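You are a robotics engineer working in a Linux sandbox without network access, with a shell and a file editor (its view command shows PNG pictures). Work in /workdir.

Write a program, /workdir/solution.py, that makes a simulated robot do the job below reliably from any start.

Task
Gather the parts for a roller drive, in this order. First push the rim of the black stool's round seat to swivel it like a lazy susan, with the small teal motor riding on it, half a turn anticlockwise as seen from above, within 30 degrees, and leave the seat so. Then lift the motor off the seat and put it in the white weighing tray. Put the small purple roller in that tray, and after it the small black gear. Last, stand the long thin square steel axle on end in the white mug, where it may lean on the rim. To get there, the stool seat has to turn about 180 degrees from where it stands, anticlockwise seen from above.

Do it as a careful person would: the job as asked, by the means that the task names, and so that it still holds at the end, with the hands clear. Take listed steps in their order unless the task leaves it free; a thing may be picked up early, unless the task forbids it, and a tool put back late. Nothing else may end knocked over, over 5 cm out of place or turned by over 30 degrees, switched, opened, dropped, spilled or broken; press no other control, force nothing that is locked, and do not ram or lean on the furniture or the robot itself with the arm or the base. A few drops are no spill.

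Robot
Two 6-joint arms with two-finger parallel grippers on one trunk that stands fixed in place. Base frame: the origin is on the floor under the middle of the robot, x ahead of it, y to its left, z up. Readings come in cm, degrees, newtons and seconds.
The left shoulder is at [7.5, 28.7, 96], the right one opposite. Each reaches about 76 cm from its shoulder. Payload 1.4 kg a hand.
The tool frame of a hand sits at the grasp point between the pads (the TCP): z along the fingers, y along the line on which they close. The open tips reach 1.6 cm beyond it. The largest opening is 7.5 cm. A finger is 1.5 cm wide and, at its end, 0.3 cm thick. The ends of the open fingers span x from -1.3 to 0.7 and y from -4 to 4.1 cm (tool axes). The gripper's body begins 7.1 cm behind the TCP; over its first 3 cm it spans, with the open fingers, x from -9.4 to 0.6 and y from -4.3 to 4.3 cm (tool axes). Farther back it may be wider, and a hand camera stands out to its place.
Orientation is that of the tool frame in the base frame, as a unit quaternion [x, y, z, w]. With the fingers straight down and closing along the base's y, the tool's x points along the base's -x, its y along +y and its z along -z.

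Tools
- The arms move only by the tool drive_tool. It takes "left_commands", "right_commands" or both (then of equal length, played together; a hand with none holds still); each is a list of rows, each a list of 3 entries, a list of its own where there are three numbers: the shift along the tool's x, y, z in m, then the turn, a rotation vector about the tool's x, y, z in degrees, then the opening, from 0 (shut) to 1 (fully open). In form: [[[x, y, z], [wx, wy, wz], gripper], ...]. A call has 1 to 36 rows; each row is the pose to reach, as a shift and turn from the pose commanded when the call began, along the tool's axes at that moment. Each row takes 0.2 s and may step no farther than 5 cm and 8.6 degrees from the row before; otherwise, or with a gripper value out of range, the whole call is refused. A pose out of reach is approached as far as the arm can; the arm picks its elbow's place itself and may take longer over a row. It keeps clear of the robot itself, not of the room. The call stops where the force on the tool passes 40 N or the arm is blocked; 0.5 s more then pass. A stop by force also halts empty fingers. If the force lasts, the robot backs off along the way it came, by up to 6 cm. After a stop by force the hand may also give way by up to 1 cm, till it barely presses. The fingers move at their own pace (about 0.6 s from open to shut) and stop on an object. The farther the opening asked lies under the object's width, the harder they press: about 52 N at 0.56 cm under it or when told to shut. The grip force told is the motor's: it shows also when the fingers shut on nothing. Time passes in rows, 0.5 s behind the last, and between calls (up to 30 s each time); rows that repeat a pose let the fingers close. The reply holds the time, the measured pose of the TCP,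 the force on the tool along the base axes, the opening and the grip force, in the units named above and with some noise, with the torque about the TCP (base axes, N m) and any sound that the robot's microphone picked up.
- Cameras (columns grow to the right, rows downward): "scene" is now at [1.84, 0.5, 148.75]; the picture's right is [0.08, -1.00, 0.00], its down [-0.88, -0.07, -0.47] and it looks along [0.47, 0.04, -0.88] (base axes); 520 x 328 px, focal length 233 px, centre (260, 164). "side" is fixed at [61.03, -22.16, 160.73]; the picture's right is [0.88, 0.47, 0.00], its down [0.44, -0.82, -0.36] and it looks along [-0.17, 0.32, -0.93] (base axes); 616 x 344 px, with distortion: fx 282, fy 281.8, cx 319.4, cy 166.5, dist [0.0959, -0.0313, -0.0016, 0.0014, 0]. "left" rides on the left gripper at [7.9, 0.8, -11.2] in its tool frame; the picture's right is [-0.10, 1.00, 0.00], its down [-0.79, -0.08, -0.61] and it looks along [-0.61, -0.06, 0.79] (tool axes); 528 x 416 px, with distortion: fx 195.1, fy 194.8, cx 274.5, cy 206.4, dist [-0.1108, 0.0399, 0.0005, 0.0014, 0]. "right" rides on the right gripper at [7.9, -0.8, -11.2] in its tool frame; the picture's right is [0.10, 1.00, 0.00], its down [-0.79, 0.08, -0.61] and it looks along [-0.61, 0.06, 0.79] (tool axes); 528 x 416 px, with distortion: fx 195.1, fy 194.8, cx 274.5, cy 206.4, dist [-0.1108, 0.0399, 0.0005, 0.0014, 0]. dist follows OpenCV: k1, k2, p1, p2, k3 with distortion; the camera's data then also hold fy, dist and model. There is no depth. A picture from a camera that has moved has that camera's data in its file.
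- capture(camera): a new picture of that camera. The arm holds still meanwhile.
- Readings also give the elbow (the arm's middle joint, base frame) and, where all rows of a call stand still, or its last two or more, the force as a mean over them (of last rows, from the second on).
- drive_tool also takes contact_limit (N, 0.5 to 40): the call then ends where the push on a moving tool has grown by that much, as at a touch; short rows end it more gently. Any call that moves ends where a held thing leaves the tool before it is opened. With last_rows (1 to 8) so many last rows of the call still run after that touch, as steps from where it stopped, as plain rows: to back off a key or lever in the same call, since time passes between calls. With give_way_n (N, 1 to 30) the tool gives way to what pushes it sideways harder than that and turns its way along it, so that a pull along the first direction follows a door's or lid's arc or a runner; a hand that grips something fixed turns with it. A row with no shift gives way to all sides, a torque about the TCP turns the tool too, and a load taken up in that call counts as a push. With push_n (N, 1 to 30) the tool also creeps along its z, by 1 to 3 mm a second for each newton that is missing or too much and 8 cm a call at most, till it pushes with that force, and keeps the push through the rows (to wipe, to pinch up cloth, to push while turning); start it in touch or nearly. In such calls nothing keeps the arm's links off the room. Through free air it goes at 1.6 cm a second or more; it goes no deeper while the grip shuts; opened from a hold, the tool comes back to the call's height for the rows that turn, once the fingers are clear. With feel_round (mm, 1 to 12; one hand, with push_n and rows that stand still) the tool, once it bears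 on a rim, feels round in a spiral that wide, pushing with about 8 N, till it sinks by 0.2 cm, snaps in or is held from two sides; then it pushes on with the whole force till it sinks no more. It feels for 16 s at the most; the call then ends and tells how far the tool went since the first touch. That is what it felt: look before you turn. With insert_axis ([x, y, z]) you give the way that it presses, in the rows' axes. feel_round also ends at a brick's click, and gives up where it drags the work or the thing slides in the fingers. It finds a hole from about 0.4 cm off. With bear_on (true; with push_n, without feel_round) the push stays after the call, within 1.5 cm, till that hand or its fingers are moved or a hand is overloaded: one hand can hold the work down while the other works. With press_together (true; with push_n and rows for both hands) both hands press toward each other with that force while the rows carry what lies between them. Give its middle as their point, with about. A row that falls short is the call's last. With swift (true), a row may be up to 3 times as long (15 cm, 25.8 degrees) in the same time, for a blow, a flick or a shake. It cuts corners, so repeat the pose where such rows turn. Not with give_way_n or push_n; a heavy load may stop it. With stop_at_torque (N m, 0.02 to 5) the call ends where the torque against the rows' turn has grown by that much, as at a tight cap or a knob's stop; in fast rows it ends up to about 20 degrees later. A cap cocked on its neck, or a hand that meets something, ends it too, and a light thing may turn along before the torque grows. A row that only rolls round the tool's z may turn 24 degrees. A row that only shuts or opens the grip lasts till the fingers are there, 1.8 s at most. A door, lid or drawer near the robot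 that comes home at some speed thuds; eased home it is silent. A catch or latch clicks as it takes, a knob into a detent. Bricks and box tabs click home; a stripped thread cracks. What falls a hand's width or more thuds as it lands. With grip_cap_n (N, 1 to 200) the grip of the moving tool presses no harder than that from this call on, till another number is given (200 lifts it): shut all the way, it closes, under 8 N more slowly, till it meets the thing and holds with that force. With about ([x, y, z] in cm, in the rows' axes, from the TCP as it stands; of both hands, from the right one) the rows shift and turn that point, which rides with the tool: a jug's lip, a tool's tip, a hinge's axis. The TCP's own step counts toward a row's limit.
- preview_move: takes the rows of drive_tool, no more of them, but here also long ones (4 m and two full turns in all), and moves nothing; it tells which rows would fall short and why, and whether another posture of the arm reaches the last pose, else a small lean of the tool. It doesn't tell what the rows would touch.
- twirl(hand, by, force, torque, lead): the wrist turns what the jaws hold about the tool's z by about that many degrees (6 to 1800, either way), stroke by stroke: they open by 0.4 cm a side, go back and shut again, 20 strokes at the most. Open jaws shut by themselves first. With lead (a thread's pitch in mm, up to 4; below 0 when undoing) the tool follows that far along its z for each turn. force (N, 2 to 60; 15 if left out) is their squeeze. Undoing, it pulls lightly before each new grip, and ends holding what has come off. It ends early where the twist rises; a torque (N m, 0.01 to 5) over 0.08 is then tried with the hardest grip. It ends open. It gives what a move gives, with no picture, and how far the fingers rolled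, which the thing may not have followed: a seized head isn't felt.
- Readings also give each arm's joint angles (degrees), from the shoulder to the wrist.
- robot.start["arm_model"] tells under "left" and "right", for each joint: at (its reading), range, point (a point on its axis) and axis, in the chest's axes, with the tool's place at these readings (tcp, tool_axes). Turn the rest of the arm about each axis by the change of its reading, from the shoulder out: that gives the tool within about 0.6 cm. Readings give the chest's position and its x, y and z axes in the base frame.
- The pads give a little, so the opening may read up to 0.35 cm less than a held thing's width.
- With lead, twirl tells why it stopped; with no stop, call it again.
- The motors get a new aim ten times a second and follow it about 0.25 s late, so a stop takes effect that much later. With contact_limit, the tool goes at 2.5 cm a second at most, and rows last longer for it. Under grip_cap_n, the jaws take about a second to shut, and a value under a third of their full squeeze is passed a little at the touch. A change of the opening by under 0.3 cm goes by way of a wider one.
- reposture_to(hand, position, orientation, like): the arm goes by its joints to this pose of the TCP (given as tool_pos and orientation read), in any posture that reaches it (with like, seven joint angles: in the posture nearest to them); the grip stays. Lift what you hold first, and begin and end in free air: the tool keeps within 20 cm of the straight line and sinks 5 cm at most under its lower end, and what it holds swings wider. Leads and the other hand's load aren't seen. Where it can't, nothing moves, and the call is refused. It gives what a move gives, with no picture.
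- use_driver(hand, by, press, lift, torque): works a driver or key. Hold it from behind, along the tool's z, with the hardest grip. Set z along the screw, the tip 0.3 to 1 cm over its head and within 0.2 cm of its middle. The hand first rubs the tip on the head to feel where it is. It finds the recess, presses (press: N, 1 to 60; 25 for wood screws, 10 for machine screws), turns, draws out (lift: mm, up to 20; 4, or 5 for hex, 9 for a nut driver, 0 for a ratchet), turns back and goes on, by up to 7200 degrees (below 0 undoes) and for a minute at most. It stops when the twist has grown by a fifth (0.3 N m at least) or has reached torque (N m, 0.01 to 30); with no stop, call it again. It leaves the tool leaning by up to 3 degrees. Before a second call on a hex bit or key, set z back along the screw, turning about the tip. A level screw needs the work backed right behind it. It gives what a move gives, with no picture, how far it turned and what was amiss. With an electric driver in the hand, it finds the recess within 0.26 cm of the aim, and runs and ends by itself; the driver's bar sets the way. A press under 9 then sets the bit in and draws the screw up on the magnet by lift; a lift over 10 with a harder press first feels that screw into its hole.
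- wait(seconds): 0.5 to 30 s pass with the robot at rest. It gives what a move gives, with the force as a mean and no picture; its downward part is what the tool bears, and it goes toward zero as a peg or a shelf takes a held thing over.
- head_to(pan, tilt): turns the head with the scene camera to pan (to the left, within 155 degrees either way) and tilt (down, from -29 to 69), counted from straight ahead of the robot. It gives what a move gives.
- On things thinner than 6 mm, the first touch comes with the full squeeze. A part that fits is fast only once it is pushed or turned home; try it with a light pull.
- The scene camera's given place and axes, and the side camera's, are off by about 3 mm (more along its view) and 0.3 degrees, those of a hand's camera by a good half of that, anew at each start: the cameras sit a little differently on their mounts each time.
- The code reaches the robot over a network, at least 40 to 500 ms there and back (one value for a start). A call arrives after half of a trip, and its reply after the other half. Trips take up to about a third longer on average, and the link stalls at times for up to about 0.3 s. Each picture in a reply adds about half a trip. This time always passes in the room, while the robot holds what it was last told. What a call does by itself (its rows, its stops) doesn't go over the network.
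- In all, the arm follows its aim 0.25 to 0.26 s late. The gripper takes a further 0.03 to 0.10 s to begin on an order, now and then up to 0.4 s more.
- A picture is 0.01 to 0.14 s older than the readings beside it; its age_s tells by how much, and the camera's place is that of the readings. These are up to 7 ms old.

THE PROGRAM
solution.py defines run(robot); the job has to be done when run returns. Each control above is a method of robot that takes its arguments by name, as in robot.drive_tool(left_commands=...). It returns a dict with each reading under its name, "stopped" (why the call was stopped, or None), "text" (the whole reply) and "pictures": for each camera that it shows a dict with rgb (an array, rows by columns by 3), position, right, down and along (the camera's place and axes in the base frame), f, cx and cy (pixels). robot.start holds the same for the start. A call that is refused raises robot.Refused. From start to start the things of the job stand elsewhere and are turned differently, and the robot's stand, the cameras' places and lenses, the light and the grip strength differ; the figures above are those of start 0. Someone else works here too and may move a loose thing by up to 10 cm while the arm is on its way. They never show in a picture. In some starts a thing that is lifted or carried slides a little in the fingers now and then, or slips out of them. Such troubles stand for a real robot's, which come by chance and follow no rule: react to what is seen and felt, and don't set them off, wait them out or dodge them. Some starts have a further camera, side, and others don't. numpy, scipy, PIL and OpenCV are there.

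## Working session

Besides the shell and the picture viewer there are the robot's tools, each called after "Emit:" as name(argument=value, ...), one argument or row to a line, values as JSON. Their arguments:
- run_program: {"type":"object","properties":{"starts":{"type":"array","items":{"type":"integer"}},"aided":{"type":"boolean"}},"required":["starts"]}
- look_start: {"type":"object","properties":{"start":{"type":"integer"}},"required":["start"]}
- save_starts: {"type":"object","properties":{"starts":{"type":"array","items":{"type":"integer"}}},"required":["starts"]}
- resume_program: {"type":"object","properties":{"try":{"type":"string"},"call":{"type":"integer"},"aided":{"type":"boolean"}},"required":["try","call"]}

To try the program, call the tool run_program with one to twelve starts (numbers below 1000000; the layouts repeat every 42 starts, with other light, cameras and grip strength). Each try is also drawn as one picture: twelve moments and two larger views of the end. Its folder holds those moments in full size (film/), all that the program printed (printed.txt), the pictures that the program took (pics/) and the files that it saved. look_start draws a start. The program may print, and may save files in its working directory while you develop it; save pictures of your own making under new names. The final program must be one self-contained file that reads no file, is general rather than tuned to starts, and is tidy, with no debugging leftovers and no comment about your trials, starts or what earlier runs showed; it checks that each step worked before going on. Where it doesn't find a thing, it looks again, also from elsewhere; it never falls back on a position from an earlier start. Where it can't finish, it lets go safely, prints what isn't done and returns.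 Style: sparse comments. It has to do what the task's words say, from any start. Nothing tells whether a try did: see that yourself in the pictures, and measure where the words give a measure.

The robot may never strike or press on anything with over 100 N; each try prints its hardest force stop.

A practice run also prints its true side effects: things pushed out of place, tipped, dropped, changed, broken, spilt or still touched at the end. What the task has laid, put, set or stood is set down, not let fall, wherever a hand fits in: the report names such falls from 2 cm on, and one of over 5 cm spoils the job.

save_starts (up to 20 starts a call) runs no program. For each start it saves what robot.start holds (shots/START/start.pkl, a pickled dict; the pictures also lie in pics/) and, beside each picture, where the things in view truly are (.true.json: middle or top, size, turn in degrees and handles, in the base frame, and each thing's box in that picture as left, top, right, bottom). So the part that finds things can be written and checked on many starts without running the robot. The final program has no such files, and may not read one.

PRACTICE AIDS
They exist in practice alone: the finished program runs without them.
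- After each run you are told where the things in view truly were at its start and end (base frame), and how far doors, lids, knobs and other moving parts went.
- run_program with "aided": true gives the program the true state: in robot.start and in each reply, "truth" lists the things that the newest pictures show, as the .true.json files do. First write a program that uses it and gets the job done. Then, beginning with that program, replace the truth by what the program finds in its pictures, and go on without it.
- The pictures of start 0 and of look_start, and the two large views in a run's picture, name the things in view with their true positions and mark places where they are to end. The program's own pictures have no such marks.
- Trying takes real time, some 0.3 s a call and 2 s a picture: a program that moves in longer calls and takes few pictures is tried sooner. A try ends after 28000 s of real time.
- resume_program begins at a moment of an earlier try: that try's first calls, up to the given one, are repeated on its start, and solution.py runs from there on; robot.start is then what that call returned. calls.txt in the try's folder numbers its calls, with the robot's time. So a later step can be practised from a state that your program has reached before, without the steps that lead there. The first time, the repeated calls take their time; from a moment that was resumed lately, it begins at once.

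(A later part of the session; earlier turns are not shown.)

```bash
cd /workdir && ls && wc -l src/* && cat src/a_geom.py src/b_world.py
```

```text
cam.py
ed.py
fake.py
kin.py
lib0.py
lv.py
mont.py
pics
pv.py
runs
shots
solution.py
src
start0
t1.py
t2.py
t3.py
t4.py
t5.py
tab.py
tab2.py
v
  129 src/a_geom.py
  159 src/b_world.py
   25 src/c_look.py
  184 src/c_view.py
  142 src/d_arm.py
  608 src/e_job.py
   67 src/x_aided.py
   30 src/x_dev.py
   12 src/x_exp.py
 1356 total
"""Swivels the stool seat, puts motor, roller and gear in the tray and stands the axle in the mug.

Lengths are in cm and angles in degrees, in the base frame unless said otherwise.
"""
import cv2
import numpy as np
from scipy import ndimage, optimize
from scipy.spatial.transform import Rotation

UP = np.array([0.0, 0.0, 1.0])


def unit(v):
    v = np.asarray(v, float)
    return v / np.maximum(np.linalg.norm(v, axis=-1, keepdims=True), 1e-9)


def norm(v):
    return np.linalg.norm(v, axis=-1)


def hinge(x):
    return np.maximum(x, 0)


def wrap(angle, period=360.0):
    return (angle + period / 2) % period - period / 2


def heading(angle):
    a = np.radians(angle)
    return np.stack([np.cos(a), np.sin(a), np.zeros_like(a)], -1)


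def bearing(v):
    return np.degrees(np.arctan2(v[..., 1], v[..., 0]))


def at_height(p, z):
    p = np.array(p, float)
    p[..., 2] = z
    return p


def rot(axis, angle):
    """Rotation matrices about the x (0), y (1) or z (2) axis."""
    a = np.radians(np.asarray(angle, float))
    m = np.zeros(a.shape + (3, 3))
    i, j = (axis + 1) % 3, (axis + 2) % 3
    m[..., axis, axis] = 1
    m[..., i, i] = m[..., j, j] = np.cos(a)
    m[..., j, i] = np.sin(a)
    m[..., i, j] = -np.sin(a)
    return m


def rotvec(m):
    return Rotation.from_matrix(m).as_rotvec(degrees=True)


def turn(v):
    return Rotation.from_rotvec(v, degrees=True).as_matrix()


def combos(*values):
    return [g.ravel() for g in np.meshgrid(*[np.asarray(v, float) for v in values], indexing="ij")]


# Kinematics. Joints, alike for both arms: yaw, shoulder, elbow, wrist pitch, wrist yaw, roll.
SIDE = {"left": 1.0, "right": -1.0}
BASE = {hand: np.array([6.0, 30.0 * s, 96.0]) for hand, s in SIDE.items()}
SHOULDER_OUT, UPPER_ARM, FOREARM, ELBOW_BEND, WRIST_LINK = 2.0, 26.4, 25.224, 13.76, 7.4
WRIST_TO_TCP = np.array([4.4, 0.0, 16.63])
TOOL_AHEAD = rot(1, 90)
# Near a straight elbow the readings of pose and force cannot be trusted.
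SURE_ELBOW = 45.0
JOINT_LOW = np.array([-140.0, -88, 28, -88, -80, -118])
JOINT_HIGH = np.array([140.0, 118, 175, 88, 80, 118])
STRETCHED = np.cos(np.radians(JOINT_LOW[2] - ELBOW_BEND))


def links(hand, q):
    """Origin and axes of upper arm, forearm, wrist link and tool."""
    q = np.asarray(q, float)
    yaw = rot(2, q[..., 0])
    shoulder = BASE[hand] + SHOULDER_OUT * yaw[..., 0]
    upper = yaw @ rot(1, q[..., 1] - 90)
    elbow = shoulder + UPPER_ARM * upper[..., 0]
    fore = upper @ rot(1, q[..., 2] - ELBOW_BEND)
    wrist = elbow + FOREARM * fore[..., 0]
    link = fore @ rot(1, q[..., 3] + ELBOW_BEND)
    tool = link @ rot(2, q[..., 4]) @ rot(0, q[..., 5]) @ TOOL_AHEAD
    tcp = wrist + WRIST_LINK * link[..., 0] + tool @ WRIST_TO_TCP
    return (shoulder, upper), (elbow, fore), (wrist, link), (tcp, tool)


def tool_pose(hand, q):
    return links(hand, q)[3]


def solve_joints(hand, p, axes):
    """Joints for tool poses, and their least distance from a limit (negative: out of reach)."""
    w = p - axes @ WRIST_TO_TCP - BASE[hand]
    yaw = bearing(w)
    m = rot(2, -yaw) @ axes @ TOOL_AHEAD.T
    pitch = np.arctan2(-m[..., 2, 0], m[..., 0, 0])
    side = np.degrees(np.arcsin(np.clip(m[..., 1, 0], -1, 1)))
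    roll = np.degrees(np.arctan2(-m[..., 1, 2], m[..., 1, 1]))
    out = norm(w[..., :2]) - SHOULDER_OUT - WRIST_LINK * np.cos(pitch)
    high = w[..., 2] + WRIST_LINK * np.sin(pitch)
    cos = (out ** 2 + high ** 2 - UPPER_ARM ** 2 - FOREARM ** 2) / (2 * UPPER_ARM * FOREARM)
    bend = np.arccos(np.clip(cos, -1, STRETCHED))
    shoulder = np.degrees(np.arctan2(out, high) - np.arctan2(FOREARM * np.sin(bend), UPPER_ARM + FOREARM * np.cos(bend)))
    elbow = np.degrees(bend) + ELBOW_BEND
    q = np.stack([yaw, shoulder, elbow, wrap(np.degrees(pitch) + 90 - shoulder - elbow), side, roll], -1)
    slack = np.minimum((q - JOINT_LOW) * [1, 1, 2, 1, 1, 1], JOINT_HIGH - q).min(-1)
    return q, slack - 100 * hinge(cos - STRETCHED)


def hand_axes(yaw, tilt=0.0, lean=0.0):
    """Fingers down, camera behind as seen along yaw; tilt swings the fingers forward, lean to the left."""
    return rot(2, yaw) @ rot(0, lean) @ rot(1, 180 - np.asarray(tilt, float))


def wrist_axes(hand, p, pitch, swing, roll):
    """Tool axes near p with the wrist link pitched down, and the wrist swung and rolled."""
    return rot(2, bearing(p - BASE[hand])) @ rot(1, pitch) @ rot(2, swing) @ rot(0, roll) @ TOOL_AHEAD


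# The arm as spheres (x, y, z, radius) in the frames of its links. Fingers count y from their pad.
FINGER = np.array([(0.45, 0.15, 1.4, 0.2), (-1.0, 0.15, 1.4, 0.2), (0.3, 0.3, 0, 0.35), (-1.5, 0.3, 0, 0.35),
                   (0.1, 0.5, -1.4, 0.55), (-2.1, 0.5, -1.4, 0.55), (-0.1, 0.7, -2.8, 0.8), (-2.9, 0.7, -2.8, 0.8),
                   (-0.3, 0.9, -4.4, 1.0), (-4.2, 0.9, -4.4, 1.0),
                   (-0.6, 1.3, -6.5, 1.4), (-4.4, 1.3, -6.5, 1.4), (-8.0, 1.3, -6.8, 1.3)])
PALM = np.array([(x, y, -8.6, 1.8) for x in (-1.0, -4.4, -7.8) for y in (-3, 0, 3)]
                + [(-4.4, 0, -11.5, 3.4), (-4.4, 0, -16.5, 3.6), (-8.0, 0, -10.5, 2.0),
                   (1.0, 0, -12.4, 1.0), (3.5, 0, -12.4, 1.0), (6.0, 0, -12.4, 1.2),
                   (8.5, 0.8, -12.0, 1.35), (8.5, -0.8, -12.0, 1.35)])
ARM_LINKS = (np.array([(x, 0, 0, 3.8) for x in (10, 15, 20)] + [(26.4, 0, 0, 4.5)]),
             np.array([(1.4 + 23.8 * t, 0, 5.8 * (1 - t), 3.8) for t in (0, 0.17, 0.34, 0.5, 0.67, 0.84)]),
             np.array([(0, 0, 0, 4.6), (7.4, 0, 4.2, 3.7), (7.4, 0, 6.8, 3.7), (4.8, 0, 6.8, 3.2)]))
FINGERS = 2 * len(FINGER)
FULL_OPEN = 7.5

BENCH_Z, BENCH_THICK = 74.0, 3.0
SEAT_Z, SEAT_RADIUS = 49.5, 15.0
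MOTOR = np.array([6.2, 3.9, 3.3])
TRAY, TRAY_WALL, TRAY_FLOOR = np.array([12.5, 9.5, 4.5]), 0.35, 0.3
MUG_RADIUS, MUG_FLOOR, BOTTLE_RADIUS = 3.9, 0.7, 3.3
AXLE_LENGTH = 20.1
CLUTTER_HEIGHT = 5.0
GRIP_WIDTH = {"motor": 3.9, "roller": 2.5, "gear": 3.95, "axle": 0.6}
HEIGHT = {"motor": 3.3, "roller": 2.0, "gear": 1.3, "axle": 0.6, "tray": 4.5, "mug": 9.5, "bottle": 21.6}
BODY = {"motor": np.c_[np.transpose(combos([-2.7, -1.35, 0, 1.35, 2.7], [-1.55, 0, 1.55], [-1.25, 1.25])), [0.4] * 30],
        "roller": np.c_[0.3 * heading(np.arange(0.0, 360, 90)), [1.0] * 4],
        "gear": np.c_[1.4 * heading(np.arange(0.0, 360, 36)), [0.65] * 10],
        "axle": np.c_[np.outer(np.linspace(-9.7, 9.7, 15), [1, 0, 0]), [0.35] * 15]}


def arm_spheres(hand, q, width, load=None, tool=None):
    """Centres and radii of the spheres: fingers first, the load (given in the tool frame) last."""
    frames = links(hand, q)
    tool = tool or frames[3]
    finger = FINGER + [0, width / 2, 0, 0]
    parts = [(np.vstack([finger, finger * [1, -1, 1, 1], PALM]), tool)] + list(zip(ARM_LINKS, frames))
    if load is not None:
        parts.append((load, tool))
    centres = [o[..., None, :] + s[:, :3] @ np.swapaxes(axes, -1, -2) for s, (o, axes) in parts]
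    return np.concatenate(centres, -2), np.concatenate([s[:, 3] for s, _ in parts])


# Solids are functions that give the signed distance of points.
def outside(*excess):
    return np.sqrt(sum(np.maximum(e, 0) ** 2 for e in excess)) + np.minimum(np.maximum.reduce(excess), 0)


def box(centre, size, yaw=0.0):
    def distance(p):
        d = np.abs((p - centre) @ rot(2, yaw)) - np.asarray(size) / 2
        return outside(d[..., 0], d[..., 1], d[..., 2])
    return distance


def cylinder(centre, radius, low, high):
    def distance(p):
        radial = np.hypot(p[..., 0] - centre[0], p[..., 1] - centre[1])
        return outside(radial - radius, np.abs(p[..., 2] - (low + high) / 2) - (high - low) / 2)
    return distance


def balls(centres, radii):
    def distance(p):
        square = (p ** 2).sum(-1)[..., None] - 2 * p @ centres.T + (centres ** 2).sum(-1)
        return (np.sqrt(np.maximum(square, 0)) - radii).min(-1)
    return distance


class Thing:
    """A thing's middle and turn."""

    def __init__(self, name, pos, yaw=0.0):
        self.name, self.pos, self.yaw = name, np.array(pos, float), float(yaw)

    def place(self, local):
        return self.pos + np.asarray(local) @ rot(2, self.yaw).T

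    def local(self, p):
        return (p - self.pos) @ rot(2, self.yaw)

    def distance(self, p):
        half = HEIGHT[self.name] / 2
        if self.name == "motor":
            return box(self.pos, MOTOR, self.yaw)(p)
        if self.name == "axle":
            return box(self.pos, [AXLE_LENGTH, 2 * half, 2 * half], self.yaw)(p)
        if self.name == "tray":
            x, y, z = np.moveaxis(np.abs(self.local(p)) - TRAY / 2, -1, 0)
            return outside(np.abs(outside(x, y) + TRAY_WALL / 2) - TRAY_WALL / 2, z)
        radius = {"mug": MUG_RADIUS, "bottle": BOTTLE_RADIUS}.get(self.name) or GRIP_WIDTH[self.name] / 2
        d = cylinder(self.pos, radius, self.pos[2] - half, self.pos[2] + half)(p)
        if self.name == "mug":
            d = np.minimum(d, box(self.place([5.7, 0, 0.5]), [4, 2, 7], self.yaw)(p))
        return d


TRUNK = [box([3.0, 0, 86.8], [25.2, 82, 5]), cylinder([0, 0], 6.0, 0, 160)]


def gaps(solids, centres, radii):
    return np.minimum.reduce([solid(centres) for solid in solids]) - radii


def plan_path(start, goal, clearance, margin=2.5):
    """Joint waypoints that keep the margin, or near the two ends as much of it as these have."""
    weight = np.array([0.9, 0.9, 0.7, 0.45, 0.35, 0.25])
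    ends = np.array([start, goal], float)
    at_ends = clearance(ends) - 0.3

    def length(a, b):
        return norm((a - b) * weight)

    def free(a, b):
        q = np.linspace(a, b, int(length(a, b) / 1.2) + 2)
        need = np.minimum((at_ends + 0.1 * length(q[:, None], ends)).min(1), margin)
        return bool((clearance(q) >= need).all())

    if free(*ends):
        return list(ends)
    rng = np.random.default_rng(0)
    trees = [[[ends[0]]], [[ends[1]]]]
    for step in range(3000):
        mine, other = trees[step % 2], trees[1 - step % 2]
        around = ends[0] + rng.random() * (ends[1] - ends[0])
        aim = np.clip(around + rng.normal(0, rng.choice([15, 40]), 6), JOINT_LOW + 4, JOINT_HIGH - 4)
        aim[2] = max(aim[2], SURE_ELBOW)
        branch = mine[np.argmin(length(np.array([b[-1] for b in mine]), aim))]
        aim = branch[-1] + (aim - branch[-1]) * min(1, rng.choice([8, 25]) / max(length(branch[-1], aim), 1e-6))
        if not free(branch[-1], aim):
            continue
        mine.append(branch + [aim])
        facing = other[np.argmin(length(np.array([b[-1] for b in other]), aim))]
        if free(aim, facing[-1]):
            path = (mine[-1] + facing[::-1])[::-1 if step % 2 else 1]
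            break
    else:
        return None
    for _ in range(60):
        i, j = sorted(rng.choice(len(path) - 1, 2, replace=False))
        a, b = (path[k] + rng.random() * (path[k + 1] - path[k]) for k in (i, j))
        if free(a, b):
            path = path[:i + 1] + [a, b] + path[j + 1:]
    return path


def search(cost, low, high, count=700, rounds=8):
    """Arguments between low and high with the least cost, and that cost."""
    rng = np.random.default_rng(0)
    low, high = np.array(low, float), np.array(high, float)
    x = rng.uniform(low, high, (6 * count, len(low)))
    for k in range(rounds):
        costs = cost(*x.T)
        elite = x[np.argsort(costs)[:count // 20]]
        spread = (high - low) * 0.1 * 0.05 ** (k / (rounds - 1))
        x = elite[rng.integers(len(elite), size=count)] + rng.normal(size=(count, len(low))) * spread
        x = np.vstack([elite, np.clip(x, low, high)])
    return elite[0], float(costs.min())
```

```bash
cd /workdir && cat src/d_arm.py
```

```text
class Setback(Exception):
    """A step did not work."""


class Arm:
    """One arm: its commanded pose, the error of its readings (shift and skew) and what it holds."""

    def __init__(self, robot, hand, readings):
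        self.robot, self.hand, self.readings = robot, hand, readings
        self.shift, self.skew, self.droop = np.zeros(3), np.eye(3), np.zeros(3)
        self.aim = self.read_pose()
        self.grip = self.width
        self.held = self.held_at = self.held_axes = None

    def read_pose(self):
        return (np.array(self.readings[self.hand + "_tool_pos"], float),
                Rotation.from_quat(self.readings[self.hand + "_orientation"]).as_matrix())

    @property
    def pos(self):
        return self.read_pose()[0] + self.shift

    @property
    def axes(self):
        return self.skew @ self.read_pose()[1]

    @property
    def width(self):
        return float(self.readings[self.hand + "_gripper_width"])

    @property
    def joints(self):
        yaw, shoulder, _, elbow, pitch, swing, roll = self.readings[self.hand + "_joint angles"]
        s = SIDE[self.hand]
        return np.clip([-s * yaw, shoulder, elbow, pitch, s * (swing - 90), -s * roll], JOINT_LOW - [0, 0, 7, 0, 0, 0], JOINT_HIGH)

    @property
    def borne(self):
        return self.readings[self.hand + "_contact_force"][2] > 12

    @property
    def load(self):
        if self.held is None:
            return None
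        body = BODY[self.held]
        return np.c_[self.held_at + body[:, :3] @ self.held_axes.T, body[:, 3]]

    def trust_readings(self):
        self.shift, self.skew = np.zeros(3), np.eye(3)

    def solve(self, p, axes):
        q, slack = solve_joints(self.hand, p - self.shift, self.skew.T @ axes)
        if self.shift.any():
            slack = np.minimum(slack, solve_joints(self.hand, p, axes)[1])
        return q, slack

    def nearest_joints(self, p, axes):
        return np.clip(self.solve(p, axes)[0], JOINT_LOW, JOINT_HIGH)

    def spheres(self, q=None):
        return arm_spheres(self.hand, self.joints if q is None else q, max(self.width, self.grip), self.load)

    def holds(self, name):
        return -0.9 < self.width - GRIP_WIDTH[name] < 0.6 and self.width > 0.15

    def drive(self, points, axes):
        """Runs through the poses, one a row."""
        for first in range(0, len(points), 24):
            p, r = points[first:first + 24], axes[first:first + 24]
            p0, r0 = self.aim
            opening = float(np.clip(self.grip / FULL_OPEN, 0, 1))
            rows = [[shift.tolist(), spin.tolist(), opening] for shift, spin in zip((p - p0) @ r0 / 100, rotvec(r0.T @ r))]
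            reply = self.robot.drive_tool(**{self.hand + "_commands": rows})
            self.readings.update(reply)
            self.aim = p[-1], r[-1]
            if reply["stopped"]:
                self.aim = self.read_pose()
            if self.held and not self.holds(self.held):
                lost, self.held = self.held, None
                raise Setback(f"the {lost} slipped out of the {self.hand} hand")
            if reply["stopped"]:
                raise Setback(reply["stopped"])

    def follow(self, path, pace=1.0):
        """Follows joint waypoints, easing in and out."""
        q = np.vstack([np.linspace(a, b, 40) for a, b in zip(path, path[1:])])
        p, r = tool_pose(self.hand, q)
        fade = np.linspace(1, 0, len(q))[:, None]
        effort = np.r_[0, np.cumsum(np.maximum(norm(np.diff(p, axis=0)) / 3.2, np.abs(np.diff(q, axis=0)).max(1) / 6))]
        fade = 1 - effort[:, None] / effort[-1] if effort[-1] > 0.01 else fade
        self.droop = np.zeros(3)
        self.run_through(p + fade * (self.aim[0] - p[0]), r @ turn(fade * rotvec(r[0].T @ self.aim[1])), 3.2 * pace, effort)

    def run_through(self, p, r, step, effort=0.0):
        rows = np.maximum(norm(np.diff(p, axis=0)) / step, norm(rotvec(r[:-1].transpose(0, 2, 1) @ r[1:])) / 6)
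        done = np.r_[0, np.cumsum(np.maximum(rows, np.diff(effort + np.zeros(len(p)))) + 1e-9)]
        count = int(done[-1]) + 3
        speed = np.minimum(np.minimum(np.arange(count), np.arange(count)[::-1]) + 1, 3)
        at = np.interp(np.cumsum(speed) / speed.sum() * done[-1], done, np.arange(len(p)))
        i = np.minimum(at.astype(int), len(p) - 2)
        part = (at - i)[:, None]
        self.drive(p[i] + part * (p[i + 1] - p[i]), r[i] @ turn(part * rotvec(r[i].transpose(0, 2, 1) @ r[i + 1])))

    def line(self, p, axes=None, step=1.5):
        """Goes straight to a pose, allowing for the droop found last."""
        p0, r0 = self.aim
        t = np.linspace(0, 1, 30)[:, None]
        if p[2] > self.pos[2] + 1.2:
            self.droop[2] = max(self.droop[2], 0.5)
        p1, r1 = tool_pose(self.hand, self.nearest_joints(p + self.droop, self.skew @ r0 if axes is None else axes))
        self.run_through(p0 + t * (p1 - p0), r0 @ turn(t * rotvec(r0.T @ r1)), step)

    def settle(self, p, axes=None, within=0.2, step=1.5):
        """Goes straight to a pose and corrects till the readings agree with it."""
        self.line(p, axes, step)
        for _ in range(4):
            miss = p - self.pos
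            if norm(miss) < within or (self.borne and miss[2] < 0):
                break
            self.droop = np.clip(self.droop + miss, -1.8, 1.8)
            self.line(p, axes, step)

    def lower(self, p, beyond=3.4):
        """Sinks to p and past it till something bears the hand. Gives the height above p reached."""
        for depth in np.arange(0.2, beyond + 0.1, 0.8):
            before = self.pos[2]
            self.line(p - depth * UP, step=0.5)
            print(f"    lower {depth:.1f} at {self.pos - p} moved {before - self.pos[2]:.2f} droop {self.droop} F {self.readings[self.hand + '_contact_force']}")  # DEBUG
            lag = self.pos[2] - p[2] + depth - self.droop[2]
            if self.borne or (before - self.pos[2] < 0.3 and lag > 1.4):
                break
        return self.pos[2] - p[2]

    def set_grip(self, width):
        self.grip = width
        self.drive(np.array([self.aim[0]] * 3), np.array([self.aim[1]] * 3))

    def release(self, width):
        self.held = None
        self.set_grip(width)
```

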